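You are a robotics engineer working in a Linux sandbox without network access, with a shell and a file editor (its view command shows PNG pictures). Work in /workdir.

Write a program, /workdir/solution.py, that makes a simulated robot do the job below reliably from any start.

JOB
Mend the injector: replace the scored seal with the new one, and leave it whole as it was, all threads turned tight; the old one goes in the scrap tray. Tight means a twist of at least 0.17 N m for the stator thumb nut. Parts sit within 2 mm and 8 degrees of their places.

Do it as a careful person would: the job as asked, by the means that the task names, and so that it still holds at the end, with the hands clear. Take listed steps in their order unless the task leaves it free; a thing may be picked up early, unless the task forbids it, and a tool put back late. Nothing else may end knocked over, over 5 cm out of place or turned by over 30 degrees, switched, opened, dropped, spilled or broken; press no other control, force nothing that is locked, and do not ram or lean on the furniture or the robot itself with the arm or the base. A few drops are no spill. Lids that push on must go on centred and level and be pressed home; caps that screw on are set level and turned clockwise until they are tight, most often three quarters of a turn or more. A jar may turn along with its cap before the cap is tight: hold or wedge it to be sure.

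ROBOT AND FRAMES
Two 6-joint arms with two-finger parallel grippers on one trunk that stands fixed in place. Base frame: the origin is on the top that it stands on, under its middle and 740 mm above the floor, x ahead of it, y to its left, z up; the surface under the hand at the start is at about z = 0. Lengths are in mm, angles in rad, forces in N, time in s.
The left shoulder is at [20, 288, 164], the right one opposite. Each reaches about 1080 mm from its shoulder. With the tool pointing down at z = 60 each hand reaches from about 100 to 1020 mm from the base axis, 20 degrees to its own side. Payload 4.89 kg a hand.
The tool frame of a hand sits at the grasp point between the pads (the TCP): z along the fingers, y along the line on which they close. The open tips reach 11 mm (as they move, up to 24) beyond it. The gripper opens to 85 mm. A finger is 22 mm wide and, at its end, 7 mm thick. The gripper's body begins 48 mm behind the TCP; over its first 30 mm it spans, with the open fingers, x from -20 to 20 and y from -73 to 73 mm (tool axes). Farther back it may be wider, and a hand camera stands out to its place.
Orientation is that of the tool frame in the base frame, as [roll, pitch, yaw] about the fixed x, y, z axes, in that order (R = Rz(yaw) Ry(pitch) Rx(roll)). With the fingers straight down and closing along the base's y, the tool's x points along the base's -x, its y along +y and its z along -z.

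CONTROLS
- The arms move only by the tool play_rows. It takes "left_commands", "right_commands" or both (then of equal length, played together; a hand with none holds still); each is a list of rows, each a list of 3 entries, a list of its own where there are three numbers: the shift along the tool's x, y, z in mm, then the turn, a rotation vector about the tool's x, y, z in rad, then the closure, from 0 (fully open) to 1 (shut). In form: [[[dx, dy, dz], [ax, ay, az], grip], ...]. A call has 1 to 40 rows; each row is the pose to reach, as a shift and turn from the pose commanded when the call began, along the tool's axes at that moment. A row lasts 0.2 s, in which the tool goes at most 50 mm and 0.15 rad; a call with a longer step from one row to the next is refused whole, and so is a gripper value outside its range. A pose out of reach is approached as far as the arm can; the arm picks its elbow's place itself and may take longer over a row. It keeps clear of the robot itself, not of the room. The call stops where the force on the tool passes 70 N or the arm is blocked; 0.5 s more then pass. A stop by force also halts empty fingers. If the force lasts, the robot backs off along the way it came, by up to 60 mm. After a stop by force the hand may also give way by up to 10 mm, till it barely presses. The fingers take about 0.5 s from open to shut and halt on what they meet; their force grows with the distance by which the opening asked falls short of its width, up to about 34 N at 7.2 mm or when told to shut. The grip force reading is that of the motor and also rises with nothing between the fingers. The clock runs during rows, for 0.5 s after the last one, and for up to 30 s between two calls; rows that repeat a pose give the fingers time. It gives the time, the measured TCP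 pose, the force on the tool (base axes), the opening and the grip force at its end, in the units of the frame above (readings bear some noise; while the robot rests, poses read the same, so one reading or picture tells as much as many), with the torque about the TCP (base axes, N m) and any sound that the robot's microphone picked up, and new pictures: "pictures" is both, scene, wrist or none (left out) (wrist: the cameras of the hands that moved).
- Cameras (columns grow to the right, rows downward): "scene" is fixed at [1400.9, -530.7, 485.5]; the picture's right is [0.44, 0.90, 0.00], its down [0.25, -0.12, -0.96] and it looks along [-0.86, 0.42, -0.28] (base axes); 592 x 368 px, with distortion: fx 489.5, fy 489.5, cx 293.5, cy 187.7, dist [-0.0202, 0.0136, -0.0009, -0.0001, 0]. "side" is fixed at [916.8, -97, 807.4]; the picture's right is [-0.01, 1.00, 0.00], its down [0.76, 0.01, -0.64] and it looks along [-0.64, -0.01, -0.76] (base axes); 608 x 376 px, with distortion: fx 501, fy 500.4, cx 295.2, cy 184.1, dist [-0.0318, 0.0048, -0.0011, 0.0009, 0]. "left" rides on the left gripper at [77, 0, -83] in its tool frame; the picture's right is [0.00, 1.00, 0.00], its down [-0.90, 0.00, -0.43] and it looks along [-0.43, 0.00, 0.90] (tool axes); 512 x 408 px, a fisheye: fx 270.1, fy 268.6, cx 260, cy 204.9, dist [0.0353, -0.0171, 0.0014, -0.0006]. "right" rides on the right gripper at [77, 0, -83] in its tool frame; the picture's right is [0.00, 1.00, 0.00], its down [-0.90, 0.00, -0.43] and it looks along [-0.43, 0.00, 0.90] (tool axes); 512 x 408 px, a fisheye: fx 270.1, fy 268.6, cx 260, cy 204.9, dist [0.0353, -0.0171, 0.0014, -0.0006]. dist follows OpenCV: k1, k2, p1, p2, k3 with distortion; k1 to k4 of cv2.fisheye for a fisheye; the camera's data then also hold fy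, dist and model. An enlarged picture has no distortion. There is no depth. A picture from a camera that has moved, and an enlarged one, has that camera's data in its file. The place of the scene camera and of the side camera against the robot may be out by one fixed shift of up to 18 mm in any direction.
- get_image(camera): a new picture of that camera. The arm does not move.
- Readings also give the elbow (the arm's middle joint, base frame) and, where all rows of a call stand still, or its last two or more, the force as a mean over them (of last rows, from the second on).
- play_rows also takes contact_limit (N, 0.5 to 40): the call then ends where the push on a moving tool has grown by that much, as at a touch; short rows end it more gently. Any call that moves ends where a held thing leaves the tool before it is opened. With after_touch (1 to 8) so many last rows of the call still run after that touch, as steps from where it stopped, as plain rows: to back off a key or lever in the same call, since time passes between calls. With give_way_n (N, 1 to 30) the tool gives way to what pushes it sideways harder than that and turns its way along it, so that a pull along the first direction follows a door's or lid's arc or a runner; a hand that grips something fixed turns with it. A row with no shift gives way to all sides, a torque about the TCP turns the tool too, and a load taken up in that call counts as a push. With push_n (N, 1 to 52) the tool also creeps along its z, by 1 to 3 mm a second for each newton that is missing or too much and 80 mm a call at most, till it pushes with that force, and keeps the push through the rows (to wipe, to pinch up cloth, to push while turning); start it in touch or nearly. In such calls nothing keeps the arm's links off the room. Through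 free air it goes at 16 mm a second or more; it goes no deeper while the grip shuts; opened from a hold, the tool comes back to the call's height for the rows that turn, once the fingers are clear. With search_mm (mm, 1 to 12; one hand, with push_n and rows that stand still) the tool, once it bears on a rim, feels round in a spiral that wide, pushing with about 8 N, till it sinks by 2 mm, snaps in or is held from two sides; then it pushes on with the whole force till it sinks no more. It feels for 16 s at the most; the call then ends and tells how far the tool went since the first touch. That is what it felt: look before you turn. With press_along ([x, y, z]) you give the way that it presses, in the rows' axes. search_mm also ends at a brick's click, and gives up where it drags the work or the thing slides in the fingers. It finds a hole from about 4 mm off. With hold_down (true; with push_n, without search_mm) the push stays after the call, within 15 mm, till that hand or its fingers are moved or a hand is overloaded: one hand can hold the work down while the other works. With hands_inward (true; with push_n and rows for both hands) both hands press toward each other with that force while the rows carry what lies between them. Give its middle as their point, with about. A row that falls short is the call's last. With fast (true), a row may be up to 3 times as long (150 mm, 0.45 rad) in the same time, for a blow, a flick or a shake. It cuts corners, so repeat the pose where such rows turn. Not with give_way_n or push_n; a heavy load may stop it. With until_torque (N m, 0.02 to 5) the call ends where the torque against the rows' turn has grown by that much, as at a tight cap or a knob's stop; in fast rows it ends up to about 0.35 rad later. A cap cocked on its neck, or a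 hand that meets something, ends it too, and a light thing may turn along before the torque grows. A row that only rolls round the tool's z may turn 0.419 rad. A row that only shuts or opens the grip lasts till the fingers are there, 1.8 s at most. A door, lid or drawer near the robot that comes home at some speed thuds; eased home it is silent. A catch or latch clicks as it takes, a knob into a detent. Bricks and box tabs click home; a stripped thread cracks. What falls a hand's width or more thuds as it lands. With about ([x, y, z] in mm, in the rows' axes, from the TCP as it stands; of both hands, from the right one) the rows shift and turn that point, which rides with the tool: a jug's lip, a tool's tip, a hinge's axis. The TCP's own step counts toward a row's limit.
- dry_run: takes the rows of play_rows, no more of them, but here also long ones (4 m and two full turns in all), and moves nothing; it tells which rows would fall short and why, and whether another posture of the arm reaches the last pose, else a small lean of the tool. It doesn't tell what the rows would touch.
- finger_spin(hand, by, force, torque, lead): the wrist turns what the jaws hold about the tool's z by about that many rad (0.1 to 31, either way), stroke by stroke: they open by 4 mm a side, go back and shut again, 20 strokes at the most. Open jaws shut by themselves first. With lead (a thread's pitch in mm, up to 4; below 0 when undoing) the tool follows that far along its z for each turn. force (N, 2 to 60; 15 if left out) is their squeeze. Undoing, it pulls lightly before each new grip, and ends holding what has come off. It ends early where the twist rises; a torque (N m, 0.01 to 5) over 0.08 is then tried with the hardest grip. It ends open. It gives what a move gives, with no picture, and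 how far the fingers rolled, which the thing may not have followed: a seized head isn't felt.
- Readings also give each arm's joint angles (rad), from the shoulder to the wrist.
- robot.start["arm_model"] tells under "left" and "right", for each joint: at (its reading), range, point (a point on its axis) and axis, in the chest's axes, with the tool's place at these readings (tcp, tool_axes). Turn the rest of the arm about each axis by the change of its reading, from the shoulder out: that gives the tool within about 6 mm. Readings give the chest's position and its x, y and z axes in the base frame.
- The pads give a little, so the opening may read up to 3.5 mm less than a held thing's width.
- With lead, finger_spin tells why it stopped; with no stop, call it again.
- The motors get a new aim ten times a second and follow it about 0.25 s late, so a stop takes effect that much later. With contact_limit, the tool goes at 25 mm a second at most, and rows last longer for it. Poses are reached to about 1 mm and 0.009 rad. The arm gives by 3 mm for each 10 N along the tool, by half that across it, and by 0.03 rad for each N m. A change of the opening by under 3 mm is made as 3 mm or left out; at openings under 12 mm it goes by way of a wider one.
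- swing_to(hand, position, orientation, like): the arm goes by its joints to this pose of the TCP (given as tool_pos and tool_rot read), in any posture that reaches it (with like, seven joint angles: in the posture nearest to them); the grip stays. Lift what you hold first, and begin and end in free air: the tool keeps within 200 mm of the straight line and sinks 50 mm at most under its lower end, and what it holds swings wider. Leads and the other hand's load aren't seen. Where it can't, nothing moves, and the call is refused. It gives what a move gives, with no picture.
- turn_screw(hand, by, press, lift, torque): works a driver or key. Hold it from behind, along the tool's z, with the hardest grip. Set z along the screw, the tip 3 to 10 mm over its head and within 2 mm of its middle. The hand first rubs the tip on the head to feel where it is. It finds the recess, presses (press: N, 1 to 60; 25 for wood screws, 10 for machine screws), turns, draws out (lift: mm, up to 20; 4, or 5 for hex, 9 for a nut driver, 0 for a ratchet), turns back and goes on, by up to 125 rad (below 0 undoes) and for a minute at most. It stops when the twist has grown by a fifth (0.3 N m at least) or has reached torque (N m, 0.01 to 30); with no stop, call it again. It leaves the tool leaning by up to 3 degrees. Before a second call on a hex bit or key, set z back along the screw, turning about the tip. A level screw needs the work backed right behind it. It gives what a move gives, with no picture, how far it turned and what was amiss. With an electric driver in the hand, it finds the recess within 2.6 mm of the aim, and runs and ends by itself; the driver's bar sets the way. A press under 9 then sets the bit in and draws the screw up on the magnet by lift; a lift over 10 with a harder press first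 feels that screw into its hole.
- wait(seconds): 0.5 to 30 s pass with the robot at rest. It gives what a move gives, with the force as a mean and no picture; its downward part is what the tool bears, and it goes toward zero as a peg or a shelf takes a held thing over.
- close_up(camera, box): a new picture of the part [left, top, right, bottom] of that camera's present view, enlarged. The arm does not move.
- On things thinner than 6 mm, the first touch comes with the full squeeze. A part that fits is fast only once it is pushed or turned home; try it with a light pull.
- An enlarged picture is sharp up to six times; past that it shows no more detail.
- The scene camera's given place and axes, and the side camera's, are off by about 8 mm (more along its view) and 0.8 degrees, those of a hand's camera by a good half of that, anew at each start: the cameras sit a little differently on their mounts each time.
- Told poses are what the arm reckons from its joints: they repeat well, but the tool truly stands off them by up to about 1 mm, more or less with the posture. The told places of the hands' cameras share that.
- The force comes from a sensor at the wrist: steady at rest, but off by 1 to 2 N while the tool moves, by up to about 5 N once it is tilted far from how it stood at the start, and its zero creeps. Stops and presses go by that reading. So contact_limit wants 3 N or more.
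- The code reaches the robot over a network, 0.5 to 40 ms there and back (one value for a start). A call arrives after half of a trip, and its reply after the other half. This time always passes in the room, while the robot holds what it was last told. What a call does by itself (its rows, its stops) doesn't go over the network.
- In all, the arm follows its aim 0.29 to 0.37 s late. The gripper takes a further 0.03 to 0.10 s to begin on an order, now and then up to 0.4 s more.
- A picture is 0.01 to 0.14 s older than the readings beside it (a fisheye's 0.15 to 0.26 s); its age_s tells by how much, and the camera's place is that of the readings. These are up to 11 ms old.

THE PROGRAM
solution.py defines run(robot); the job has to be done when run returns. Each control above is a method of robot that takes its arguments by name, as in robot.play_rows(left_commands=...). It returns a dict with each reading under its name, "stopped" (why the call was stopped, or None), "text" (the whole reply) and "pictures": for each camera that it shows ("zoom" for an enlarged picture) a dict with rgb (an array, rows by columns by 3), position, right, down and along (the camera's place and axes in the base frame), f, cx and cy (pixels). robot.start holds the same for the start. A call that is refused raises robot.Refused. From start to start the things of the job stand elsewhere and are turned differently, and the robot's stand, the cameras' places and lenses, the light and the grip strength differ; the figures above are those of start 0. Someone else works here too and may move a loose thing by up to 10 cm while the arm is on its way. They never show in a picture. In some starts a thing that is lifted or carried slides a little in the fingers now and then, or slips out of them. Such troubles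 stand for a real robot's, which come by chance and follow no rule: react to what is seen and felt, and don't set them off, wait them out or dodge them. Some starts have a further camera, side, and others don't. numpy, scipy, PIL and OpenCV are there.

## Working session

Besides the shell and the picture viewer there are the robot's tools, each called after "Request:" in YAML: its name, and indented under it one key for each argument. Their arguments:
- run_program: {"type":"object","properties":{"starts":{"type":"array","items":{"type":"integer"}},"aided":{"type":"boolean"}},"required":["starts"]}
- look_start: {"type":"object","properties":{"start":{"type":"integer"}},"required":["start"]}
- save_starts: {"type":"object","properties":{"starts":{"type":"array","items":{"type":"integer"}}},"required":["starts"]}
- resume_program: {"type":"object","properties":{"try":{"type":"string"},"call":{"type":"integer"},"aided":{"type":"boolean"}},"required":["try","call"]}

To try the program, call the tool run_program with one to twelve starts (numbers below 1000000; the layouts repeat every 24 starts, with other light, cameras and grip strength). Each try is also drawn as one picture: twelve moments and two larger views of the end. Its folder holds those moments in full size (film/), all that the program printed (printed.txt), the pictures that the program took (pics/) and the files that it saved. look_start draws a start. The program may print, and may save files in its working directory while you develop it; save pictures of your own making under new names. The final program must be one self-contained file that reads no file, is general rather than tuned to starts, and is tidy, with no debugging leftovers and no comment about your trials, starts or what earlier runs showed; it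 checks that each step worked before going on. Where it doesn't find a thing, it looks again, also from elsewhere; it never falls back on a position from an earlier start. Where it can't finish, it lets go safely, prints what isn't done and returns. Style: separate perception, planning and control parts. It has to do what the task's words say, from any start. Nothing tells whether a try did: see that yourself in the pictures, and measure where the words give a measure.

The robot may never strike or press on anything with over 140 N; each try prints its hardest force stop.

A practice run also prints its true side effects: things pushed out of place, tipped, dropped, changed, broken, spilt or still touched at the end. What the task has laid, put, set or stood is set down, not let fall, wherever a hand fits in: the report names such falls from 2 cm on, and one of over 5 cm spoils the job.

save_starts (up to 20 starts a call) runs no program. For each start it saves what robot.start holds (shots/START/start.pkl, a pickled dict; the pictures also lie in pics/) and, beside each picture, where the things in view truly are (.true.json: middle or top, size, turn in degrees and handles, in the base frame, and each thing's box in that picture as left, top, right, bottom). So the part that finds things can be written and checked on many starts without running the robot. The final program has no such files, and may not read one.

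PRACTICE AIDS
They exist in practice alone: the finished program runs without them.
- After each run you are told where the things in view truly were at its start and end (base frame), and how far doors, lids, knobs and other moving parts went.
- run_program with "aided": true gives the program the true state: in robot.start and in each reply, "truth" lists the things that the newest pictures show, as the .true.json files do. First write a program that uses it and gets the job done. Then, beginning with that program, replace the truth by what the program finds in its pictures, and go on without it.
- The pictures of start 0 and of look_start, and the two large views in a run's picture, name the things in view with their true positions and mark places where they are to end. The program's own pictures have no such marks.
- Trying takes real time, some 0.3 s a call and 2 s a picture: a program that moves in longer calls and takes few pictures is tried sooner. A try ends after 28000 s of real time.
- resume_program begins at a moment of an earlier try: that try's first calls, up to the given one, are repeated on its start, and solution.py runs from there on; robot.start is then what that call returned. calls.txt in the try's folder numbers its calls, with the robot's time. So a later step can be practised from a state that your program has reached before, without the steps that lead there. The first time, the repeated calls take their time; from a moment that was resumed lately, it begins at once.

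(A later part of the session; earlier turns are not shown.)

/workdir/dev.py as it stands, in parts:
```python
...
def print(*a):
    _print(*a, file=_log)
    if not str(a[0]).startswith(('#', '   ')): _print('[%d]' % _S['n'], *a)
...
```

Request:
run_program:
  starts: [25,26,28,29,30,31,32,33,34,36,37,38]

```text
start 25: the program ran to its end; ended at 741 s after 332 calls; force stops 0; side effects: none; picture: runs/018_start25/film.png
truly, at the start (base frame, mm): new seal middle [46.0, 156.0, 4.0], turned 132.0 degrees; valve stator middle [119.0, 44.0, 81.0], turned 98.0 degrees; stator thumb nut middle [89.0, 40.0, 99.0], turned 98.0 degrees; stator thumb nut middle [138.0, 21.0, 99.0], turned 98.0 degrees; stator thumb nut middle [130.0, 72.0, 99.0], turned 98.0 degrees; scrap top [160.0, -172.0, 4.0], turned 98.0 degrees
truly, at the end (base frame, mm): new seal middle [119.0, 45.0, 71.0], turned 98.0 degrees; valve stator middle [119.0, 45.0, 81.0], turned 98.0 degrees; stator thumb nut middle [89.0, 41.0, 99.0], turned -143.0 degrees; stator thumb nut middle [137.0, 21.0, 99.0], turned -136.0 degrees; stator thumb nut middle [130.0, 73.0, 99.0], turned -134.0 degrees; scored seal middle [161.0, -200.0, 8.0], turned 99.0 degrees; scrap top [160.0, -172.0, 4.0], turned 98.0 degrees; injector body middle [119.0, 45.0, 49.0], turned 98.0 degrees; leaflet middle [-163.0, 31.0, 133.0], turned 98.0 degrees; scrap tray middle [160.0, -172.0, 13.0], turned 98.0 degrees
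[330] The injector is mended, and the old seal is in the scrap tray.
[332] real 1073 cpu 9

start 26: the program ran to its end; ended at 424 s after 204 calls; force stops 0; side effects: none; picture: runs/018_start26/film.png
truly, at the start (base frame, mm): new seal middle [156.0, -247.0, 4.0], turned 120.0 degrees; valve stator middle [168.0, -128.0, 81.0], turned -89.0 degrees; stator thumb nut middle [198.0, -127.0, 99.0], turned -89.0 degrees; stator thumb nut middle [153.0, -102.0, 99.0], turned -89.0 degrees; stator thumb nut middle [154.0, -154.0, 99.0], turned -89.0 degrees; scrap top [154.0, 92.0, 4.0], turned -89.0 degrees; lint free wipes box middle [568.0, -569.0, 35.0], turned -82.0 degrees; leaflet middle [397.0, -215.0, 133.0], turned -83.0 degrees; amber bottle middle [564.0, -854.0, 88.0], turned -8.0 degrees; chemical jar middle [435.0, -867.0, 43.0], turned 8.0 degrees
truly, at the end (base frame, mm): new seal middle [169.0, -128.0, 74.0], turned 31.0 degrees; valve stator middle [300.0, 119.0, 19.0], turned -82.0 degrees; stator thumb nut middle [239.0, -259.0, 15.0], turned 56.0 degrees; stator thumb nut middle [19.0, -219.0, 15.0], turned 38.0 degrees; stator thumb nut middle [-80.0, -218.0, 15.0], turned 29.0 degrees; scored seal middle [152.0, 113.0, 8.0], turned -90.0 degrees; scrap top [154.0, 92.0, 4.0], turned -89.0 degrees; injector body middle [168.0, -128.0, 49.0], turned -89.0 degrees; leaflet middle [397.0, -215.0, 133.0], turned -83.0 degrees; scrap tray middle [154.0, 92.0, 13.0], turned -89.0 degrees
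[181] Trying again: the new seal isn't home.
[186] Trying again: the new seal isn't home.
[191] Trying again: the new seal isn't home.
[196] Trying again: the new seal isn't home.
[201] Giving up: the new seal isn't home. Not done: fit the new seal; put the stator back; screw nut 1 tight; screw nut 2 tight; screw nut 3 tight; check the work.
[204] real 529 cpu 7

start 28: the program ran to its end; ended at 749 s after 374 calls; force stops 0; side effects: none; picture: runs/018_start28/film.png
truly, at the start (base frame, mm): new seal middle [178.0, 211.0, 4.0], turned -123.0 degrees; valve stator middle [85.0, 135.0, 81.0], turned 96.0 degrees; stator thumb nut middle [55.0, 132.0, 99.0], turned 96.0 degrees; stator thumb nut middle [103.0, 111.0, 99.0], turned 96.0 degrees; stator thumb nut middle [97.0, 163.0, 99.0], turned 96.0 degrees; scrap top [118.0, -82.0, 4.0], turned 96.0 degrees
truly, at the end (base frame, mm): new seal middle [85.0, 135.0, 71.0], turned -144.0 degrees; valve stator middle [85.0, 134.0, 81.0], turned 96.0 degrees; stator thumb nut middle [55.0, 132.0, 99.0], turned -173.0 degrees; stator thumb nut middle [102.0, 111.0, 99.0], turned -132.0 degrees; stator thumb nut middle [97.0, 162.0, 99.0], turned -146.0 degrees; scored seal middle [125.0, -103.0, 8.0], turned 102.0 degrees; scrap top [118.0, -82.0, 4.0], turned 96.0 degrees; injector body middle [85.0, 135.0, 49.0], turned 96.0 degrees; leaflet middle [-190.0, 222.0, 133.0], turned 94.0 degrees; scrap tray middle [118.0, -82.0, 13.0], turned 96.0 degrees
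[152] Trying again: the new seal isn't between the fingers.
[372] The injector is mended, and the old seal is in the scrap tray.
[374] real 1043 cpu 9

start 29: the program ran to its end; ended at 736 s after 341 calls; force stops 0; side effects: none; picture: runs/018_start29/film.png
truly, at the start (base frame, mm): new seal middle [375.0, 110.0, 4.0], turned -176.0 degrees; valve stator middle [339.0, -60.0, 81.0], turned 123.0 degrees; stator thumb nut middle [314.0, -76.0, 99.0], turned 123.0 degrees; stator thumb nut middle [366.0, -73.0, 99.0], turned 123.0 degrees; stator thumb nut middle [337.0, -30.0, 99.0], turned 123.0 degrees; scrap top [468.0, -238.0, 4.0], turned 123.0 degrees; leaflet middle [151.0, -244.0, 133.0], turned 127.0 degrees; injector body middle [339.0, -60.0, 49.0], turned 123.0 degrees; scrap tray middle [468.0, -238.0, 13.0], turned 123.0 degrees
truly, at the end (base frame, mm): new seal middle [339.0, -60.0, 72.0], turned 124.0 degrees; valve stator middle [339.0, -60.0, 81.0], turned 124.0 degrees; stator thumb nut middle [314.0, -76.0, 99.0], turned -119.0 degrees; stator thumb nut middle [366.0, -73.0, 99.0], turned -121.0 degrees; stator thumb nut middle [337.0, -29.0, 99.0], turned -108.0 degrees; scored seal middle [456.0, -228.0, 8.0], turned 119.0 degrees; scrap top [468.0, -238.0, 4.0], turned 123.0 degrees; injector body middle [339.0, -59.0, 49.0], turned 124.0 degrees; leaflet middle [151.0, -244.0, 133.0], turned 127.0 degrees; scrap tray middle [468.0, -238.0, 13.0], turned 123.0 degrees
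[339] The injector is mended, and the old seal is in the scrap tray.
[341] real 1040 cpu 8

start 30: the program ran to its end; ended at 364 s after 206 calls; force stops 0; side effects: none; picture: runs/018_start30/film.png
truly, at the start (base frame, mm): new seal middle [146.0, 50.0, 4.0], turned 63.0 degrees; valve stator middle [124.0, -80.0, 81.0], turned 134.0 degrees; stator thumb nut middle [102.0, -101.0, 99.0], turned 134.0 degrees; stator thumb nut middle [153.0, -89.0, 99.0], turned 134.0 degrees; stator thumb nut middle [117.0, -51.0, 99.0], turned 134.0 degrees; scrap top [284.0, -232.0, 4.0], turned 134.0 degrees
truly, at the end (base frame, mm): new seal middle [146.0, 50.0, 4.0], turned 63.0 degrees; valve stator middle [219.0, 141.0, 19.0], turned 137.0 degrees; stator thumb nut middle [280.0, -39.0, 15.0], turned -66.0 degrees; stator thumb nut middle [240.0, 40.0, 15.0], turned -92.0 degrees; stator thumb nut middle [120.0, 141.0, 15.0], turned -68.0 degrees; scored seal middle [298.0, -247.0, 8.0], turned 168.0 degrees; scrap top [284.0, -232.0, 4.0], turned 134.0 degrees; injector body middle [124.0, -80.0, 49.0], turned 134.0 degrees; leaflet middle [-126.0, -163.0, 133.0], turned 122.0 degrees
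[156] Trying again: there is no free way for the hand.
[168] Trying again: there is no free way for the hand.
[180] Trying again: there is no free way for the hand.
[192] Trying again: there is no free way for the hand.
[204] Giving up: there is no free way for the hand. Not done: fit the new seal; put the stator back; screw nut 1 tight; screw nut 2 tight; screw nut 3 tight; check the work.
[206] real 480 cpu 7

start 31: the program ran to its end; ended at 718 s after 340 calls; force stops 0; side effects: none; picture: runs/018_start31/film.png
truly, at the start (base frame, mm): new seal middle [507.0, 19.0, 4.0], turned 104.0 degrees; valve stator middle [317.0, 94.0, 81.0], turned 34.0 degrees; stator thumb nut middle [300.0, 119.0, 99.0], turned 34.0 degrees; stator thumb nut middle [304.0, 67.0, 99.0], turned 34.0 degrees; stator thumb nut middle [347.0, 97.0, 99.0], turned 34.0 degrees; scrap top [141.0, -38.0, 4.0], turned 34.0 degrees; leaflet middle [279.0, 345.0, 133.0], turned 42.0 degrees; injector body middle [317.0, 94.0, 49.0], turned 34.0 degrees
truly, at the end (base frame, mm): new seal middle [317.0, 94.0, 71.0], turned 154.0 degrees; valve stator middle [318.0, 94.0, 81.0], turned 34.0 degrees; stator thumb nut middle [300.0, 119.0, 99.0], turned 152.0 degrees; stator thumb nut middle [304.0, 67.0, 99.0], turned 145.0 degrees; stator thumb nut middle [347.0, 97.0, 99.0], turned 146.0 degrees; scored seal middle [163.0, -26.0, 8.0], turned 45.0 degrees; scrap top [141.0, -38.0, 4.0], turned 34.0 degrees; injector body middle [317.0, 94.0, 49.0], turned 34.0 degrees; leaflet middle [279.0, 345.0, 133.0], turned 42.0 degrees; scrap tray middle [141.0, -38.0, 13.0], turned 34.0 degrees
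[338] The injector is mended, and the old seal is in the scrap tray.
[340] real 1001 cpu 8

start 32: the program ran to its end; ended at 325 s after 138 calls; force stops 0; side effects: none; picture: runs/018_start32/film.png
truly, at the start (base frame, mm): new seal middle [187.0, -298.0, 4.0], turned -11.0 degrees; valve stator middle [268.0, -105.0, 81.0], turned -80.0 degrees; stator thumb nut middle [298.0, -100.0, 99.0], turned -80.0 degrees; stator thumb nut middle [249.0, -82.0, 99.0], turned -80.0 degrees; stator thumb nut middle [258.0, -133.0, 99.0], turned -80.0 degrees; scrap top [222.0, 110.0, 4.0], turned -80.0 degrees; leaflet middle [576.0, -173.0, 133.0], turned -89.0 degrees; lint free wipes box middle [727.0, -484.0, 35.0], turned -73.0 degrees; injector body middle [268.0, -105.0, 49.0], turned -80.0 degrees
truly, at the end (base frame, mm): new seal middle [187.0, -298.0, 4.0], turned -11.0 degrees; valve stator middle [268.0, -104.0, 81.0], turned -81.0 degrees; stator thumb nut middle [401.0, -21.0, 15.0], turned 65.0 degrees; stator thumb nut middle [360.0, -240.0, 15.0], turned 65.0 degrees; stator thumb nut middle [280.0, -279.0, 15.0], turned 58.0 degrees; scrap top [222.0, 110.0, 4.0], turned -80.0 degrees; injector body middle [268.0, -105.0, 49.0], turned -81.0 degrees; scrap tray middle [222.0, 110.0, 13.0], turned -80.0 degrees; leaflet middle [576.0, -173.0, 133.0], turned -89.0 degrees
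[115] Trying again: the left hand didn't get there: stopped in row 3 (left hand): the held thing left the tool; the commanded pose is now the measured one.
[120] Trying again: there is no room for the hand.
[124] Trying again: there is no room for the hand.
[128] Trying again: there is no room for the hand.
[132] Trying again: there is no room for the hand.
[136] Giving up: there is no room for the hand. Not done: put the old seal in the scrap tray; fit the new seal; put the stator back; screw nut 1 tight; screw nut 2 tight; screw nut 3 tight; check the work.
[138] real 436 cpu 6

start 33: the program ran to its end; ended at 741 s after 332 calls; force stops 0; side effects: none; picture: runs/018_start33/film.png
truly, at the start (base frame, mm): new seal middle [54.0, -96.0, 4.0], turned -16.0 degrees; valve stator middle [198.0, 124.0, 81.0], turned -121.0 degrees; stator thumb nut middle [224.0, 109.0, 99.0], turned -121.0 degrees; stator thumb nut middle [199.0, 154.0, 99.0], turned -121.0 degrees; stator thumb nut middle [172.0, 110.0, 99.0], turned -121.0 degrees; scrap top [303.0, 318.0, 4.0], turned -121.0 degrees; leaflet middle [419.0, 103.0, 133.0], turned -116.0 degrees; injector body middle [198.0, 124.0, 49.0], turned -121.0 degrees; scrap tray middle [303.0, 318.0, 13.0], turned -121.0 degrees
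truly, at the end (base frame, mm): new seal middle [199.0, 124.0, 71.0], turned -1.0 degrees; valve stator middle [199.0, 124.0, 81.0], turned -121.0 degrees; stator thumb nut middle [224.0, 109.0, 99.0], turned 8.0 degrees; stator thumb nut middle [199.0, 154.0, 99.0], turned 12.0 degrees; stator thumb nut middle [172.0, 110.0, 99.0], turned 2.0 degrees; scored seal middle [298.0, 301.0, 8.0], turned -131.0 degrees; scrap top [303.0, 318.0, 4.0], turned -121.0 degrees; injector body middle [198.0, 124.0, 49.0], turned -121.0 degrees; leaflet middle [419.0, 103.0, 133.0], turned -116.0 degrees; scrap tray middle [303.0, 318.0, 13.0], turned -121.0 degrees
[330] The injector is mended, and the old seal is in the scrap tray.
[332] real 1076 cpu 9

start 34: the program ran to its end; ended at 727 s after 351 calls; force stops 0; side effects: none; picture: runs/018_start34/film.png
truly, at the start (base frame, mm): new seal middle [97.0, 236.0, 4.0], turned 91.0 degrees; valve stator middle [143.0, 52.0, 81.0], turned 90.0 degrees; stator thumb nut middle [113.0, 52.0, 99.0], turned 90.0 degrees; stator thumb nut middle [158.0, 26.0, 99.0], turned 90.0 degrees; stator thumb nut middle [158.0, 78.0, 99.0], turned 90.0 degrees; scrap top [153.0, -168.0, 4.0], turned 90.0 degrees; leaflet middle [523.0, 838.0, 133.0], turned -180.0 degrees
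truly, at the end (base frame, mm): new seal middle [143.0, 52.0, 71.0], turned 90.0 degrees; valve stator middle [144.0, 51.0, 81.0], turned 90.0 degrees; stator thumb nut middle [113.0, 52.0, 99.0], turned -164.0 degrees; stator thumb nut middle [158.0, 26.0, 99.0], turned -148.0 degrees; stator thumb nut middle [158.0, 78.0, 99.0], turned -141.0 degrees; scored seal middle [158.0, -143.0, 8.0], turned 91.0 degrees; scrap top [153.0, -168.0, 4.0], turned 90.0 degrees; injector body middle [143.0, 52.0, 49.0], turned 90.0 degrees; scrap tray middle [153.0, -168.0, 13.0], turned 90.0 degrees; leaflet middle [-193.0, 13.0, 133.0], turned 95.0 degrees
[349] The injector is mended, and the old seal is in the scrap tray.
[351] real 1004 cpu 9

start 36: the program ran to its end; ended at 728 s after 337 calls; force stops 0; side effects: none; picture: runs/018_start36/film.png
truly, at the start (base frame, mm): new seal middle [52.0, 154.0, 4.0], turned 98.0 degrees; valve stator middle [189.0, 170.0, 81.0], turned -127.0 degrees; stator thumb nut middle [213.0, 152.0, 99.0], turned -127.0 degrees; stator thumb nut middle [193.0, 200.0, 99.0], turned -127.0 degrees; stator thumb nut middle [162.0, 158.0, 99.0], turned -127.0 degrees; scrap top [313.0, 352.0, 4.0], turned -127.0 degrees
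truly, at the end (base frame, mm): new seal middle [189.0, 170.0, 72.0], turned 113.0 degrees; valve stator middle [188.0, 170.0, 81.0], turned -127.0 degrees; stator thumb nut middle [213.0, 151.0, 99.0], turned -8.0 degrees; stator thumb nut middle [193.0, 199.0, 99.0], turned -16.0 degrees; stator thumb nut middle [161.0, 158.0, 99.0], turned -35.0 degrees; scored seal middle [324.0, 362.0, 8.0], turned -137.0 degrees; scrap top [313.0, 352.0, 4.0], turned -127.0 degrees; injector body middle [189.0, 170.0, 49.0], turned -127.0 degrees; leaflet middle [464.0, 78.0, 133.0], turned -125.0 degrees; scrap tray middle [313.0, 352.0, 13.0], turned -127.0 degrees
[335] The injector is mended, and the old seal is in the scrap tray.
[337] real 1050 cpu 8

start 37: the program ran to its end; ended at 368 s after 204 calls; force stops 0; side effects: none; picture: runs/018_start37/film.png
truly, at the start (base frame, mm): new seal middle [75.0, 120.0, 4.0], turned -106.0 degrees; valve stator middle [156.0, 50.0, 81.0], turned 56.0 degrees; stator thumb nut middle [131.0, 67.0, 99.0], turned 56.0 degrees; stator thumb nut middle [154.0, 20.0, 99.0], turned 56.0 degrees; stator thumb nut middle [183.0, 63.0, 99.0], turned 56.0 degrees; scrap top [41.0, -138.0, 4.0], turned 56.0 degrees
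truly, at the end (base frame, mm): new seal middle [75.0, 120.0, 4.0], turned -106.0 degrees; valve stator middle [320.0, 179.0, 19.0], turned 54.0 degrees; stator thumb nut middle [299.0, -21.0, 15.0], turned 162.0 degrees; stator thumb nut middle [320.0, 79.0, 15.0], turned -163.0 degrees; stator thumb nut middle [241.0, -100.0, 15.0], turned -172.0 degrees; scored seal middle [31.0, -157.0, 8.0], turned 54.0 degrees; scrap top [41.0, -138.0, 4.0], turned 56.0 degrees; leaflet middle [-143.0, 108.0, 133.0], turned 60.0 degrees; injector body middle [156.0, 50.0, 49.0], turned 56.0 degrees; scrap tray middle [41.0, -138.0, 13.0], turned 56.0 degrees
[154] Trying again: there is no free way for the hand.
[166] Trying again: there is no free way for the hand.
[178] Trying again: there is no free way for the hand.
[190] Trying again: there is no free way for the hand.
[202] Giving up: there is no free way for the hand. Not done: fit the new seal; put the stator back; screw nut 1 tight; screw nut 2 tight; screw nut 3 tight; check the work.
[204] real 484 cpu 7

start 38: the program ran to its end; ended at 714 s after 326 calls; force stops 0; side effects: none; picture: runs/018_start38/film.png
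truly, at the start (base frame, mm): new seal middle [234.0, -304.0, 4.0], turned -135.0 degrees; valve stator middle [265.0, -145.0, 81.0], turned -91.0 degrees; stator thumb nut middle [295.0, -145.0, 99.0], turned -91.0 degrees; stator thumb nut middle [251.0, -118.0, 99.0], turned -91.0 degrees; stator thumb nut middle [250.0, -170.0, 99.0], turned -91.0 degrees; scrap top [259.0, 76.0, 4.0], turned -91.0 degrees; lint free wipes box middle [646.0, -602.0, 35.0], turned -84.0 degrees; leaflet middle [548.0, -273.0, 133.0], turned -98.0 degrees; amber bottle middle [631.0, -887.0, 88.0], turned -10.0 degrees; amber bottle middle [663.0, 248.0, 50.0], turned -100.0 degrees; injector body middle [265.0, -145.0, 49.0], turned -91.0 degrees; chemical jar middle [501.0, -894.0, 43.0], turned 6.0 degrees
truly, at the end (base frame, mm): new seal middle [265.0, -145.0, 71.0], turned 149.0 degrees; valve stator middle [266.0, -144.0, 81.0], turned -91.0 degrees; stator thumb nut middle [295.0, -145.0, 99.0], turned 16.0 degrees; stator thumb nut middle [251.0, -118.0, 99.0], turned 48.0 degrees; stator thumb nut middle [250.0, -170.0, 99.0], turned 41.0 degrees; scored seal middle [257.0, 53.0, 8.0], turned -84.0 degrees; scrap top [259.0, 76.0, 4.0], turned -91.0 degrees; injector body middle [265.0, -145.0, 49.0], turned -91.0 degrees; leaflet middle [548.0, -273.0, 133.0], turned -98.0 degrees; scrap tray middle [259.0, 76.0, 13.0], turned -91.0 degrees
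[324] The injector is mended, and the old seal is in the scrap tray.
[326] real 1006 cpu 9
```

```bash
cd /workdir; echo == 26; sed -n '/#126 /,/#186 /p' runs/018_start26/log.txt | cut -c1-170; echo == 28; sed -n '/#143 /,/#164 /p' runs/018_start28/log.txt | cut -c1-170
```

```text
== 26
#126 326 l move<travel<look_at<sight_injector<grip_fitted<scrap_old_seal [186.3, -86.8, 179.9] -112 F [-0.1, 0.1, -0.3] Tz 0.0 w 42.4 0.1 
#127 close_up close_view<look_at<sight_injector<grip_fitted<scrap_old_seal
   measure BODY_MARKS guess [ 169.3  -128.22    4.74] 0.0 -> [ 169.92 -128.86    4.74    0.  ] [0. 0.] fit 0.92
#129 328 l move<travel<close_on<grip_fitted<scrap_old_seal [168.7, -131.7, 178.9] -118 F [-0.3, 0.3, -0.1] Tz -0.02 w 42.4 0.0 
#130 329 l move<settle<close_on<grip_fitted<scrap_old_seal [169.2, -130.9, 141.7] -118 F [-0.4, 0.3, 0.0] Tz 0.0 w 42.4 0.1 
#131 330 l move<settle<close_on<grip_fitted<scrap_old_seal [169.2, -130.9, 141.8] -118 F [-0.4, 0.1, 0.1] Tz 0.0 w 42.4 0.0 
#132 332 l move<settle<close_on<grip_fitted<scrap_old_seal [168.3, -131.3, 141.6] -118 F [-0.5, 0.2, -0.1] Tz 0.0 w 42.4 0.1 
#133 335 l feel<close_on<grip_fitted<scrap_old_seal [168.5, -131.9, 90.6] -118 F [-0.2, 0.0, 0.2] Tz 0.01 w 42.4 0.0 
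#134 336 l jaws<close_on<grip_fitted<scrap_old_seal [167.8, -131.5, 90.8] -118 F [-3.0, 1.1, 0.9] Tz 0.0 w 32.1 31.8 
#135 340 l feel<scrap_old_seal [168.7, -131.7, 127.8] -118 F [0.0, -0.4, 0.0] Tz -0.01 w 32.1 32.2 
#136 342 l move<withdraw<scrap_old_seal [168.7, -131.8, 179.1] -118 F [-0.5, -0.1, -0.5] Tz -0.01 w 32.1 32.0 
#138 344 l move<travel<sight_tray<scrap_old_seal [179.8, 126.1, 179.3] -118 F [0.0, -0.4, -0.2] Tz 0.01 w 32.1 31.5 
#139 get_image wide_view<sight_tray<scrap_old_seal
#141 346 l move<travel<lower<scrap_old_seal [150.9, 108.4, 179.4] -119 F [-0.4, -0.2, -0.1] Tz -0.01 w 32.1 31.8 
#142 348 l move<lower<scrap_old_seal [150.8, 109.3, 56.5] -119 F [-0.2, 0.0, 0.1] Tz 0.0 w 32.1 32.2 
#143 353 l feel<lower<scrap_old_seal [150.9, 109.1, 27.9] -119 F [-0.5, -0.2, 1.0] Tz -0.01 w 32.1 32.2 stopped in row 22 (left hand): the force on the tool changed by as
#144 354 l jaws<release<lower<scrap_old_seal [150.9, 109.1, 27.8] -119 F [-0.4, 0.1, 0.6] Tz 0.0 w 42.1 0.1 
#145 356 l move<withdraw<lower<scrap_old_seal [150.5, 108.9, 179.8] -119 F [-0.2, -0.3, -0.1] Tz -0.01 w 42.1 0.1 
#147 357 l move<travel<sight_tray<seal_in_tray<scrap_old_seal [173.4, 125.9, 179.3] -119 F [-0.1, -0.2, 0.4] Tz 0.0 w 42.1 0.1 
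#148 get_image wide_view<sight_tray<seal_in_tray<scrap_old_seal
#150 360 l move<travel<look_at<sight<pick<fit_new_seal [180.7, -210.2, 179.5] -119 F [-0.6, 0.0, 0.1] Tz 0.01 w 42.1 0.1 
#151 close_up close_view<look_at<sight<pick<fit_new_seal
   measure GROOVE_MARKS guess [ 159.28 -248.73    0.  ] 9.0 -> [ 158.03 -248.26    0.01    9.  ] [0. 0.] fit 1.00
#153 362 l move<travel<close_on<pick<fit_new_seal [157.3, -246.7, 179.3] -89 F [0.1, 0.1, 0.1] Tz 0.0 w 42.1 0.0 
#154 364 l move<settle<close_on<pick<fit_new_seal [157.8, -246.4, 36.5] -89 F [-0.4, 0.2, 0.5] Tz 0.01 w 42.1 0.0 
#155 366 l move<settle<close_on<pick<fit_new_seal [157.8, -246.5, 36.7] -89 F [-0.3, 0.0, 0.4] Tz 0.01 w 42.1 0.1 
#156 367 l move<settle<close_on<pick<fit_new_seal [157.2, -245.6, 36.5] -89 F [-0.2, 0.1, 0.3] Tz 0.01 w 42.1 0.1 
#157 368 l feel<close_on<pick<fit_new_seal [157.8, -245.4, 23.6] -89 F [0.0, 0.2, -0.1] Tz 0.01 w 42.1 0.1 
#158 369 l jaws<close_on<pick<fit_new_seal [158.1, -245.7, 24.0] -89 F [0.6, 0.2, 1.5] Tz 0.01 w 32.1 33.2 
#159 371 l move<withdraw<pick<fit_new_seal [157.9, -245.1, 179.6] -89 F [-0.3, -0.1, -0.4] Tz -0.01 w 32.1 33.4 
#161 375 l move<travel<look_at<sight_injector<fit_new_seal [215.1, -127.2, 179.1] -178 F [-0.8, -0.5, 0.0] Tz -0.01 w 32.1 33.3 
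#162 close_up close_view<look_at<sight_injector<fit_new_seal
   measure BODY_MARKS guess [ 169.92 -128.86    4.74] 0.0 -> [ 168.97 -129.04    4.74    0.  ] [0. 0.] fit 0.89
#164 377 l move<travel<mate<fit_new_seal [171.5, -128.4, 179.5] -178 F [-0.1, -0.1, -0.4] Tz -0.01 w 32.1 32.9 
#165 378 l move<mate<fit_new_seal [171.6, -128.8, 139.6] -178 F [-0.3, -0.1, 0.1] Tz 0.0 w 32.1 33.1 
#166 close_up close_view<check_grip<mate<fit_new_seal
   measure GROOVE_MARKS guess [ 169.03 -128.78   -1.54] 124.6 -> [ 170.53 -128.4    -1.54  124.15] [-4. -5.] fit 0.93
#167 379 l move<settle<mate<fit_new_seal [170.0, -129.5, 139.9] -179 F [0.1, -0.1, 0.0] Tz -0.01 w 32.1 33.0 
#168 385 l feel<mate<fit_new_seal [169.9, -129.1, 95.0] -179 F [0.0, 0.5, 0.1] Tz 0.0 w 32.1 33.0 stopped in row 26 (left hand): the force on the tool changed by as much 
#169 387 l strain<mate<fit_new_seal [169.8, -129.5, 100.1] -179 F [0.0, 0.4, -0.5] Tz -0.01 w 32.1 32.6 
#170 388 l move<settle<mate<fit_new_seal [170.8, -129.0, 100.0] -179 F [-0.3, 0.1, -0.6] Tz -0.01 w 32.1 33.0 
#171 390 l move<settle<mate<fit_new_seal [171.7, -129.4, 99.9] -179 F [-0.1, 0.0, -0.6] Tz -0.01 w 32.1 33.5 
#172 391 l feel<mate<fit_new_seal [171.7, -129.1, 94.7] -179 F [-0.7, 0.0, -0.3] Tz 0.01 w 32.1 33.0 stopped in row 6 (left hand): the force on the tool changed by as muc
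#173 393 l strain<fit_new_seal [171.2, -128.7, 93.9] -179 F [-2.2, 3.3, 6.2] Tz 0.02 w 32.1 33.4 
#174 394 l strain<fit_new_seal [171.1, -128.5, 93.6] -179 F [-3.5, 6.6, 13.3] Tz 0.06 w 32.1 32.9 
#175 396 l strain<fit_new_seal [171.1, -128.7, 93.4] -179 F [-3.9, 8.1, 20.3] Tz 0.07 w 32.1 33.5 
#176 398 l strain<fit_new_seal [171.1, -128.6, 93.4] -179 F [-1.6, 2.5, 1.2] Tz 0.04 w 32.1 33.5 
#177 399 l jaws<release<fit_new_seal [171.4, -129.1, 93.4] -179 F [-0.4, -0.1, 0.1] Tz 0.0 w 42.1 0.0 
#178 401 l move<withdraw<fit_new_seal [171.7, -129.5, 180.4] -179 F [-0.2, -0.1, -0.1] Tz 0.0 w 42.1 0.1 
#180 402 l move<travel<look_at<fit_new_seal [214.3, -128.2, 150.1] -179 F [-0.2, -0.2, 0.0] Tz 0.01 w 42.1 0.0 
#181 close_up close_view<look_at<fit_new_seal
   measure GROOVE_MARKS guess [ 168.97 -129.04    4.74] 76.0 -> [ 169.02 -128.79    4.73   78.32] [ -3. -26.] fit 1.00
Trying again: the new seal isn't home.
#182 403 l jaws<recover [214.2, -128.2, 150.2] -179 F [0.0, -0.2, -0.1] Tz 0.01 w 52.1 0.0 
#183 405 l feel<recover [214.2, -128.1, 180.3] -179 F [0.2, 0.1, -0.4] Tz -0.01 w 52.1 0.1 
#185 407 l move<travel<look_at<fit_new_seal [214.3, -128.2, 150.2] -179 F [-0.4, 0.3, 0.1] Tz 0.0 w 52.1 0.1 
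#186 close_up close_view<look_at<fit_new_seal
== 28
#143 get_image wide_view<sight_tray<seal_in_tray<scrap_old_seal
#145 348 r move<travel<look_at<sight<pick<fit_new_seal [132.9, 211.1, 179.9] 12 F [-0.1, -0.3, -0.2] Tz 0.0 w 41.6 0.0 
#146 close_up close_view<look_at<sight<pick<fit_new_seal
   measure GROOVE_MARKS guess [177.38 220.23   0.  ] 9.0 -> [177.65 210.08  -0.06   9.  ] [0. 0.] fit 1.00
#148 350 r move<travel<close_on<pick<fit_new_seal [175.8, 209.1, 180.1] 26 F [-0.4, -0.6, -0.1] Tz 0.0 w 41.6 0.0 
#149 351 r move<settle<close_on<pick<fit_new_seal [175.3, 209.1, 36.7] 26 F [-0.4, -0.4, 0.1] Tz 0.01 w 41.6 0.1 
#150 353 r feel<close_on<pick<fit_new_seal [175.4, 208.7, 24.6] 26 F [0.0, 0.0, -0.3] Tz 0.01 w 41.6 0.0 
#151 354 r jaws<close_on<pick<fit_new_seal [175.4, 208.7, 24.6] 26 F [0.1, 0.3, -0.2] Tz 0.02 w 21.6 0.1 
#152 355 r jaws<close_on<pick<fit_new_seal [175.4, 208.7, 24.5] 26 F [0.0, -0.1, -0.3] Tz 0.01 w 41.6 0.1 
Trying again: the new seal isn't between the fingers.
#153 356 r jaws<recover [175.4, 208.7, 24.5] 26 F [-0.3, 0.2, -0.5] Tz 0.02 w 51.5 0.2 
#154 363 r feel<recover [175.3, 208.5, 180.3] 26 F [0.5, -0.4, -0.5] Tz 0.0 w 51.5 0.0 
#156 364 r move<travel<look_at<sight<pick<fit_new_seal [137.2, 189.8, 180.1] 26 F [0.3, 0.3, -0.3] Tz 0.0 w 51.5 0.1 
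#157 close_up close_view<look_at<sight<pick<fit_new_seal
   measure GROOVE_MARKS guess [177.65 210.08  -0.06] 9.0 -> [193.15 225.08   0.54   9.  ] [0. 0.] fit 0.00
#158 DRY can_reach<travel<search<sight<pick<fit_new_seal right hand would fall short: row 8, 9 (row 8: joint 6 at its end (1 is at the shoulder); short by 10.0 mm and 2.5
#159 DRY can_reach<travel<search<sight<pick<fit_new_seal right hand would fall short: row 8, 9, 10, 11, 12, 13 (row 8: joint 6 at its end (1 is at the shoulder); short by
#160 DRY can_reach<travel<search<sight<pick<fit_new_seal right hand would fall short: row 12, 13 (row 12: joint 6 at its end (1 is at the shoulder); short by 1.0 mm and 2
#161 DRY can_reach<travel<search<sight<pick<fit_new_seal right hand would fall short: row 10, 11 (row 10: joint 6 at its end (1 is at the shoulder); short by 7.0 mm and 2
#162 DRY can_reach<travel<search<sight<pick<fit_new_seal right hand would fall short: row 10, 11, 12, 13, 14 (row 10: joint 6 at its end (1 is at the shoulder); short by 
#163 DRY can_reach<travel<search<sight<pick<fit_new_seal right hand would fall short: row 13, 14 (row 13: joint 6 at its end (1 is at the shoulder); short by 1.0 mm and 2
#164 DRY can_reach<travel<search<sight<pick<fit_new_seal right hand would fall short: row 11, 12, 13, 14, 15 (row 11: joint 6 at its end (1 is at the shoulder); short by 
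```

```bash
cd /workdir && echo == 30; grep make_room runs/018_start30/log.txt; sed -n '/#143 /,/#158 /p' runs/018_start30/log.txt | cut -c1-270; echo == 37; grep make_room runs/018_start37/log.txt; sed -n '/#141 /,/#156 /p' runs/018_start37/log.txt | cut -c1-270; echo == 32; sed -n '/#106 /,/#126 /p' runs/018_start32/log.txt | cut -c1-200 | head -40
```

```text
== 30
#6 22 r move<make_room<survey [299.2, -406.8, 675.4] -69 F [-0.6, -0.4, 0.0] Tz -0.01 w 85.0 0.0 
== 37
#6 23 l move<make_room<survey [371.6, 474.7, 685.9] 77 F [0.2, -0.5, -0.1] Tz 0.0 w 85.3 0.2 
== 32
```

```bash
cd /workdir && cat > tools/lg <<'E'
#!/usr/bin/env python3
# tools/lg RUN from to [width]
import sys,re
run,a,b=sys.argv[1],int(sys.argv[2]),int(sys.argv[3]); w=int(sys.argv[4]) if len(sys.argv)>4 else 160
n=0
for l in open(f'/workdir/runs/{run}/log.txt'):
    m=re.match(r'#(\d+)',l)
    if m: n=int(m.group(1))
    if a<=n<=b: print(l.rstrip().replace('the force on the tool changed by as much as was asked; the commanded pose now li','TOUCH')[:w])
E
chmod +x tools/lg; tools/lg 018_start30 144 156 330; echo; tools/lg 018_start37 142 154 330; echo; tools/lg 018_start32 106 121 200; echo; tools/lg 018_start28 164 200 300
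```

```text
#144 345 l move<travel<sight_tray<seal_in_tray<scrap_old_seal [291.2, -191.0, 180.1] -102 F [0.3, -0.4, 0.1] Tz 0.0 w 41.6 0.1
#145 get_image wide_view<sight_tray<seal_in_tray<scrap_old_seal
#147 348 l move<travel<look_at<sight<pick<fit_new_seal [160.0, 94.3, 179.6] -102 F [0.0, -0.2, 0.5] Tz 0.0 w 41.6 0.1
#148 close_up close_view<look_at<sight<pick<fit_new_seal
   measure GROOVE_MARKS guess [150.52  50.52   0.  ] 9.0 -> [146.27  49.3   -1.     9.  ] [0. 0.] fit 1.00
#149 DRY can_reach<travel<close_on<pick<fit_new_seal left hand would fall short: row 9, 10 (row 9: joint 6 at its end (1 is at the shoulder); short by 3.0 mm and 2.007 rad; another posture of the arm reaches the last pose)
#150 DRY can_reach<travel<close_on<pick<fit_new_seal left hand would fall short: row 9, 10, 11 (row 9: joint 6 at its end (1 is at the shoulder); short by 1.0 mm and 1.902 rad; another posture of the arm reaches the last pose)
#151 DRY can_reach<travel<close_on<pick<fit_new_seal left hand would fall short: row 10, 11 (row 10: joint 6 at its end (1 is at the shoulder); short by 1.0 mm and 2.025 rad; another posture of the arm reaches the last pose)
#152 DRY can_reach<travel<close_on<pick<fit_new_seal left hand would fall short: row 11, 12, 13, 14 (row 11: joint 6 at its end (1 is at the shoulder); short by 3.0 mm and 2.007 rad; another posture of the arm reaches the last pose)
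#153 DRY can_reach<travel<close_on<pick<fit_new_seal left hand would fall short: row 11, 12, 13, 14, 15 (row 11: joint 6 at its end (1 is at the shoulder); short by 1.0 mm and 1.902 rad; another posture of the arm reaches the last pose)
#154 DRY can_reach<travel<close_on<pick<fit_new_seal left hand would fall short: row 12, 13, 14, 15 (row 12: joint 6 at its end (1 is at the shoulder); short by 1.0 mm and 2.025 rad; another posture of the arm reaches the last pose)
#155 DRY can_reach<travel<close_on<pick<fit_new_seal left hand would fall short: row 12, 13, 14, 15, 16 (row 12: joint 6 at its end (1 is at the shoulder); short by 3.0 mm and 2.007 rad; another posture of the arm reaches the last pose)
#156 DRY can_reach<travel<close_on<pick<fit_new_seal left hand would fall short: row 12, 13, 14, 15, 16, 17 (row 12: joint 6 at its end (1 is at the shoulder); short by 1.0 mm and 1.902 rad; another posture of the arm reaches the last pose)
Trying again: there is no free way for the hand.

#142 348 r move<travel<sight_tray<seal_in_tray<scrap_old_seal [3.5, -155.1, 179.6] 23 F [0.7, -0.5, -0.3] Tz 0.01 w 42.0 0.0
#143 get_image wide_view<sight_tray<seal_in_tray<scrap_old_seal
#145 353 r move<travel<look_at<sight<pick<fit_new_seal [38.8, 115.9, 179.5] 23 F [-0.1, -0.6, -0.1] Tz 0.01 w 42.0 0.2
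#146 close_up close_view<look_at<sight<pick<fit_new_seal
   measure GROOVE_MARKS guess [ 80.26 133.41   0.  ] 9.0 -> [ 75.17 120.32   0.24   9.  ] [0. 0.] fit 1.00
#147 DRY can_reach<travel<close_on<pick<fit_new_seal right hand would fall short: row 9, 10 (row 9: joint 6 at its end (1 is at the shoulder); short by 2.0 mm and 2.025 rad; another posture of the arm reaches the last pose)
#148 DRY can_reach<travel<close_on<pick<fit_new_seal right hand would fall short: row 9, 10, 11 (row 9: joint 6 at its end (1 is at the shoulder); short by 2.0 mm and 1.955 rad; another posture of the arm reaches the last pose)
#149 DRY can_reach<travel<close_on<pick<fit_new_seal right hand would fall short: row 10, 11 (row 10: joint 6 at its end (1 is at the shoulder); short by 2.0 mm and 2.025 rad; another posture of the arm reaches the last pose)
#150 DRY can_reach<travel<close_on<pick<fit_new_seal right hand would fall short: row 11, 12, 13, 14 (row 11: joint 6 at its end (1 is at the shoulder); short by 2.0 mm and 2.025 rad; another posture of the arm reaches the last pose)
#151 DRY can_reach<travel<close_on<pick<fit_new_seal right hand would fall short: row 11, 12, 13, 14, 15 (row 11: joint 6 at its end (1 is at the shoulder); short by 2.0 mm and 1.955 rad; another posture of the arm reaches the last pose)
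#152 DRY can_reach<travel<close_on<pick<fit_new_seal right hand would fall short: row 12, 13, 14, 15 (row 12: joint 6 at its end (1 is at the shoulder); short by 2.0 mm and 2.025 rad; another posture of the arm reaches the last pose)
#153 DRY can_reach<travel<close_on<pick<fit_new_seal right hand would fall short: row 12, 13, 14, 15, 16 (row 12: joint 6 at its end (1 is at the shoulder); short by 2.0 mm and 2.025 rad; another posture of the arm reaches the last pose)
#154 DRY can_reach<travel<close_on<pick<fit_new_seal right hand would fall short: row 12, 13, 14, 15, 16, 17 (row 12: joint 6 at its end (1 is at the shoulder); short by 2.0 mm and 1.955 rad; another posture of the arm reaches the last pose)
Trying again: there is no free way for the hand.

#107 296 l move<travel<look_at<sight_injector<grip_fitted<remove_stator [258.5, -61.7, 179.9] -77 F [-0.4, -0.5, 0.2] Tz 0.01 w 36.4 0.1
#108 close_up close_view<look_at<sight_injector<grip_fitted<remove_stator
   measure PORT_MARKS guess [ 268.54 -105.16    4.88] 100.0 -> [ 268.51 -105.23    4.88  100.  ] [0. 0.] fit 1.00
#110 298 l move<travel<close_on<grip_fitted<remove_stator [267.4, -107.7, 179.8] -110 F [-0.2, 0.4, 0.5] Tz 0.02 w 42.4 0.0
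#111 300 l move<settle<close_on<grip_fitted<remove_stator [267.5, -107.7, 142.3] -110 F [-0.5, 0.1, 0.9] Tz 0.0 w 42.4 0.0
#112 302 l feel<close_on<grip_fitted<remove_stator [267.7, -108.2, 110.8] -110 F [-0.3, 0.0, 0.7] Tz 0.0 w 42.4 0.0
#113 303 l jaws<close_on<grip_fitted<remove_stator [267.6, -108.1, 110.4] -110 F [0.3, 0.1, 0.6] Tz 0.03 w 33.5 41.1
#114 306 l feel<remove_stator [267.7, -107.6, 152.3] -110 F [-0.4, 0.3, -4.7] Tz -0.01 w 33.5 41.2
#115 307 l move<withdraw<remove_stator [268.1, -107.9, 180.9] -110 F [-0.6, -0.1, -0.1] Tz -0.01 w 23.1 0.1 stopped in row 3 (left hand): the held thing left the tool; the commanded pose is now the me
Trying again: the left hand didn't get there: stopped in row 3 (left hand): the held thing left the tool; the commanded pose is now the measured one.
#116 308 l jaws<release<recover [268.1, -107.9, 180.8] -110 F [-0.3, -0.1, 0.3] Tz -0.01 w 42.4 0.0
#117 310 l jaws<recover [268.1, -107.9, 180.8] -110 F [-0.5, -0.1, 0.1] Tz -0.01 w 52.4 0.1
#119 311 l move<travel<look_at<sight_injector<grip_fitted<scrap_old_seal [283.9, -63.2, 179.8] -110 F [-0.2, -0.4, 0.7] Tz 0.01 w 52.4 0.0
#120 close_up close_view<look_at<sight_injector<grip_fitted<scrap_old_seal
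   measure BODY_MARKS guess [ 268.51 -105.23    4.88] 0.0 -> [ 268.6  -105.36    4.88    0.  ] [0. 0.] fit 0.67
Trying again: there is no room for the hand.
#121 312 l jaws<recover [283.9, -63.2, 179.7] -110 F [-0.2, -0.4, 0.6] Tz 0.0 w 62.4 0.1

#164 DRY can_reach<travel<search<sight<pick<fit_new_seal right hand would fall short: row 11, 12, 13, 14, 15 (row 11: joint 6 at its end (1 is at the shoulder); short by 2.0 mm and 2.531 rad; another posture of the arm reaches the last pose)
#165 DRY can_reach<travel<search<sight<pick<fit_new_seal right hand would fall short: row 13, 14, 15, 16 (row 13: joint 6 at its end (1 is at the shoulder); short by 2.0 mm and 2.531 rad; another posture of the arm reaches the last pose)
#166 DRY can_reach<travel<search<sight<pick<fit_new_seal right hand would fall short: row 9, 10 (row 9: joint 6 at its end (1 is at the shoulder); short by 8.0 mm and 2.234 rad; another posture of the arm reaches the last pose)
#167 DRY can_reach<travel<search<sight<pick<fit_new_seal right hand would fall short: row 9, 10, 11, 12, 13, 14 (row 9: joint 6 at its end (1 is at the shoulder); short by 1.0 mm and 2.112 rad; another posture of the arm reaches the last pose)
#168 DRY can_reach<travel<search<sight<pick<fit_new_seal right hand would fall short: row 13, 14 (row 13: joint 6 at its end (1 is at the shoulder); short by 1.0 mm and 2.269 rad; another posture of the arm reaches the last pose)
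#169 DRY can_reach<travel<search<sight<pick<fit_new_seal right hand would fall short: row 11, 12 (row 11: joint 6 at its end (1 is at the shoulder); short by 6.0 mm and 2.234 rad; another posture of the arm reaches the last pose)
#170 DRY can_reach<travel<search<sight<pick<fit_new_seal right hand would fall short: row 11, 12, 13, 14, 15 (row 11: joint 6 at its end (1 is at the shoulder); short by 1.0 mm and 2.112 rad; another posture of the arm reaches the last pose)
#171 DRY can_reach<travel<search<sight<pick<fit_new_seal right hand would fall short: row 14, 15 (row 14: joint 6 at its end (1 is at the shoulder); short by 1.0 mm and 2.269 rad; another posture of the arm reaches the last pose)
#172 DRY can_reach<travel<search<sight<pick<fit_new_seal right hand would fall short: row 11, 12, 13, 14, 15, 16 (row 11: joint 6 at its end (1 is at the shoulder); short by 1.0 mm and 2.618 rad; another posture of the arm reaches the last pose)
#173 DRY can_reach<travel<search<sight<pick<fit_new_seal right hand would fall short: row 13, 14, 15, 16, 17 (row 13: joint 6 at its end (1 is at the shoulder); short by 1.0 mm and 2.618 rad; another posture of the arm reaches the last pose)
#174 DRY can_reach<travel<search<sight<pick<fit_new_seal right hand would fall short: row 8, 9 (row 8: joint 6 at its end (1 is at the shoulder); short by 10.0 mm and 2.531 rad; another posture of the arm reaches the last pose)
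#175 DRY can_reach<travel<search<sight<pick<fit_new_seal right hand would fall short: row 8, 9, 10, 11, 12, 13 (row 8: joint 6 at its end (1 is at the shoulder); short by 2.0 mm and 2.409 rad; another posture of the arm reaches the last pose)
#176 DRY can_reach<travel<search<sight<pick<fit_new_seal right hand would fall short: row 12, 13 (row 12: joint 6 at its end (1 is at the shoulder); short by 1.0 mm and 2.548 rad; another posture of the arm reaches the last pose)
#177 DRY can_reach<travel<search<sight<pick<fit_new_seal right hand would fall short: row 10, 11 (row 10: joint 6 at its end (1 is at the shoulder); short by 7.0 mm and 2.531 rad; another posture of the arm reaches the last pose)
#178 DRY can_reach<travel<search<sight<pick<fit_new_seal right hand would fall short: row 10, 11, 12, 13, 14 (row 10: joint 6 at its end (1 is at the shoulder); short by 2.0 mm and 2.409 rad; another posture of the arm reaches the last pose)
#179 DRY can_reach<travel<search<sight<pick<fit_new_seal right hand would fall short: row 13, 14 (row 13: joint 6 at its end (1 is at the shoulder); short by 1.0 mm and 2.548 rad; another posture of the arm reaches the last pose)
#180 DRY can_reach<travel<search<sight<pick<fit_new_seal right hand would fall short: row 11, 12, 13, 14, 15 (row 11: joint 6 at its end (1 is at the shoulder); short by 2.0 mm and 2.531 rad; another posture of the arm reaches the last pose)
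#181 DRY can_reach<travel<search<sight<pick<fit_new_seal right hand would fall short: row 13, 14, 15, 16 (row 13: joint 6 at its end (1 is at the shoulder); short by 2.0 mm and 2.531 rad; another posture of the arm reaches the last pose)
#183 370 r move<travel<search<sight<pick<fit_new_seal [347.9, 210.4, 339.7] -125 F [-0.1, 0.5, 0.1] Tz -0.01 w 51.5 0.0
#184 get_image wide_view<search<sight<pick<fit_new_seal
#186 372 r move<travel<look_at<sight<pick<fit_new_seal [211.2, 188.5, 180.0] -125 F [0.0, 0.3, 0.0] Tz 0.01 w 51.5 0.1
#187 close_up close_view<look_at<sight<pick<fit_new_seal
   measure GROOVE_MARKS guess [185.03 152.52  -0.06] 9.0 -> [184.85 152.77  -0.01   9.  ] [0. 0.] fit 1.00
#189 376 r move<travel<close_on<pick<fit_new_seal [186.8, 151.2, 180.3] -30 F [0.1, -0.1, -0.1] Tz -0.01 w 41.6 0.0
#190 378 r move<settle<close_on<pick<fit_new_seal [186.5, 150.9, 36.8] -31 F [0.2, 0.4, 0.5] Tz 0.0 w 41.6 0.1
#191 379 r move<settle<close_on<pick<fit_new_seal [187.2, 151.8, 36.6] -31 F [0.0, 0.7, 0.6] Tz -0.01 w 41.6 0.0
#192 381 r feel<close_on<pick<fit_new_seal [187.3, 152.1, 23.9] -31 F [0.1, 0.2, -0.2] Tz 0.02 w 41.6 0.1
#193 382 r jaws<close_on<pick<fit_new_seal [187.3, 152.1, 24.1] -31 F [0.3, 0.4, 0.3] Tz 0.02 w 32.0 39.0
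#194 384 r move<withdraw<pick<fit_new_seal [187.0, 151.6, 180.0] -31 F [0.0, -0.3, -0.7] Tz -0.02 w 32.0 38.9
#196 386 r move<travel<look_at<sight_injector<fit_new_seal [58.5, 171.6, 180.3] -54 F [0.3, -0.2, 0.3] Tz 0.01 w 32.0 39.2
#197 close_up close_view<look_at<sight_injector<fit_new_seal
   measure BODY_MARKS guess [ 84.81 134.63   1.67] 0.0 -> [ 84.85 135.01   1.67   0.  ] [0. 0.] fit 0.94
#199 387 r move<travel<mate<fit_new_seal [87.1, 133.3, 180.2] -54 F [0.7, 0.5, -0.8] Tz -0.01 w 32.0 39.7
#200 389 r move<mate<fit_new_seal [87.4, 133.8, 140.2] -54 F [-0.1, 0.1, -0.4] Tz 0.01 w 32.0 39.3
```

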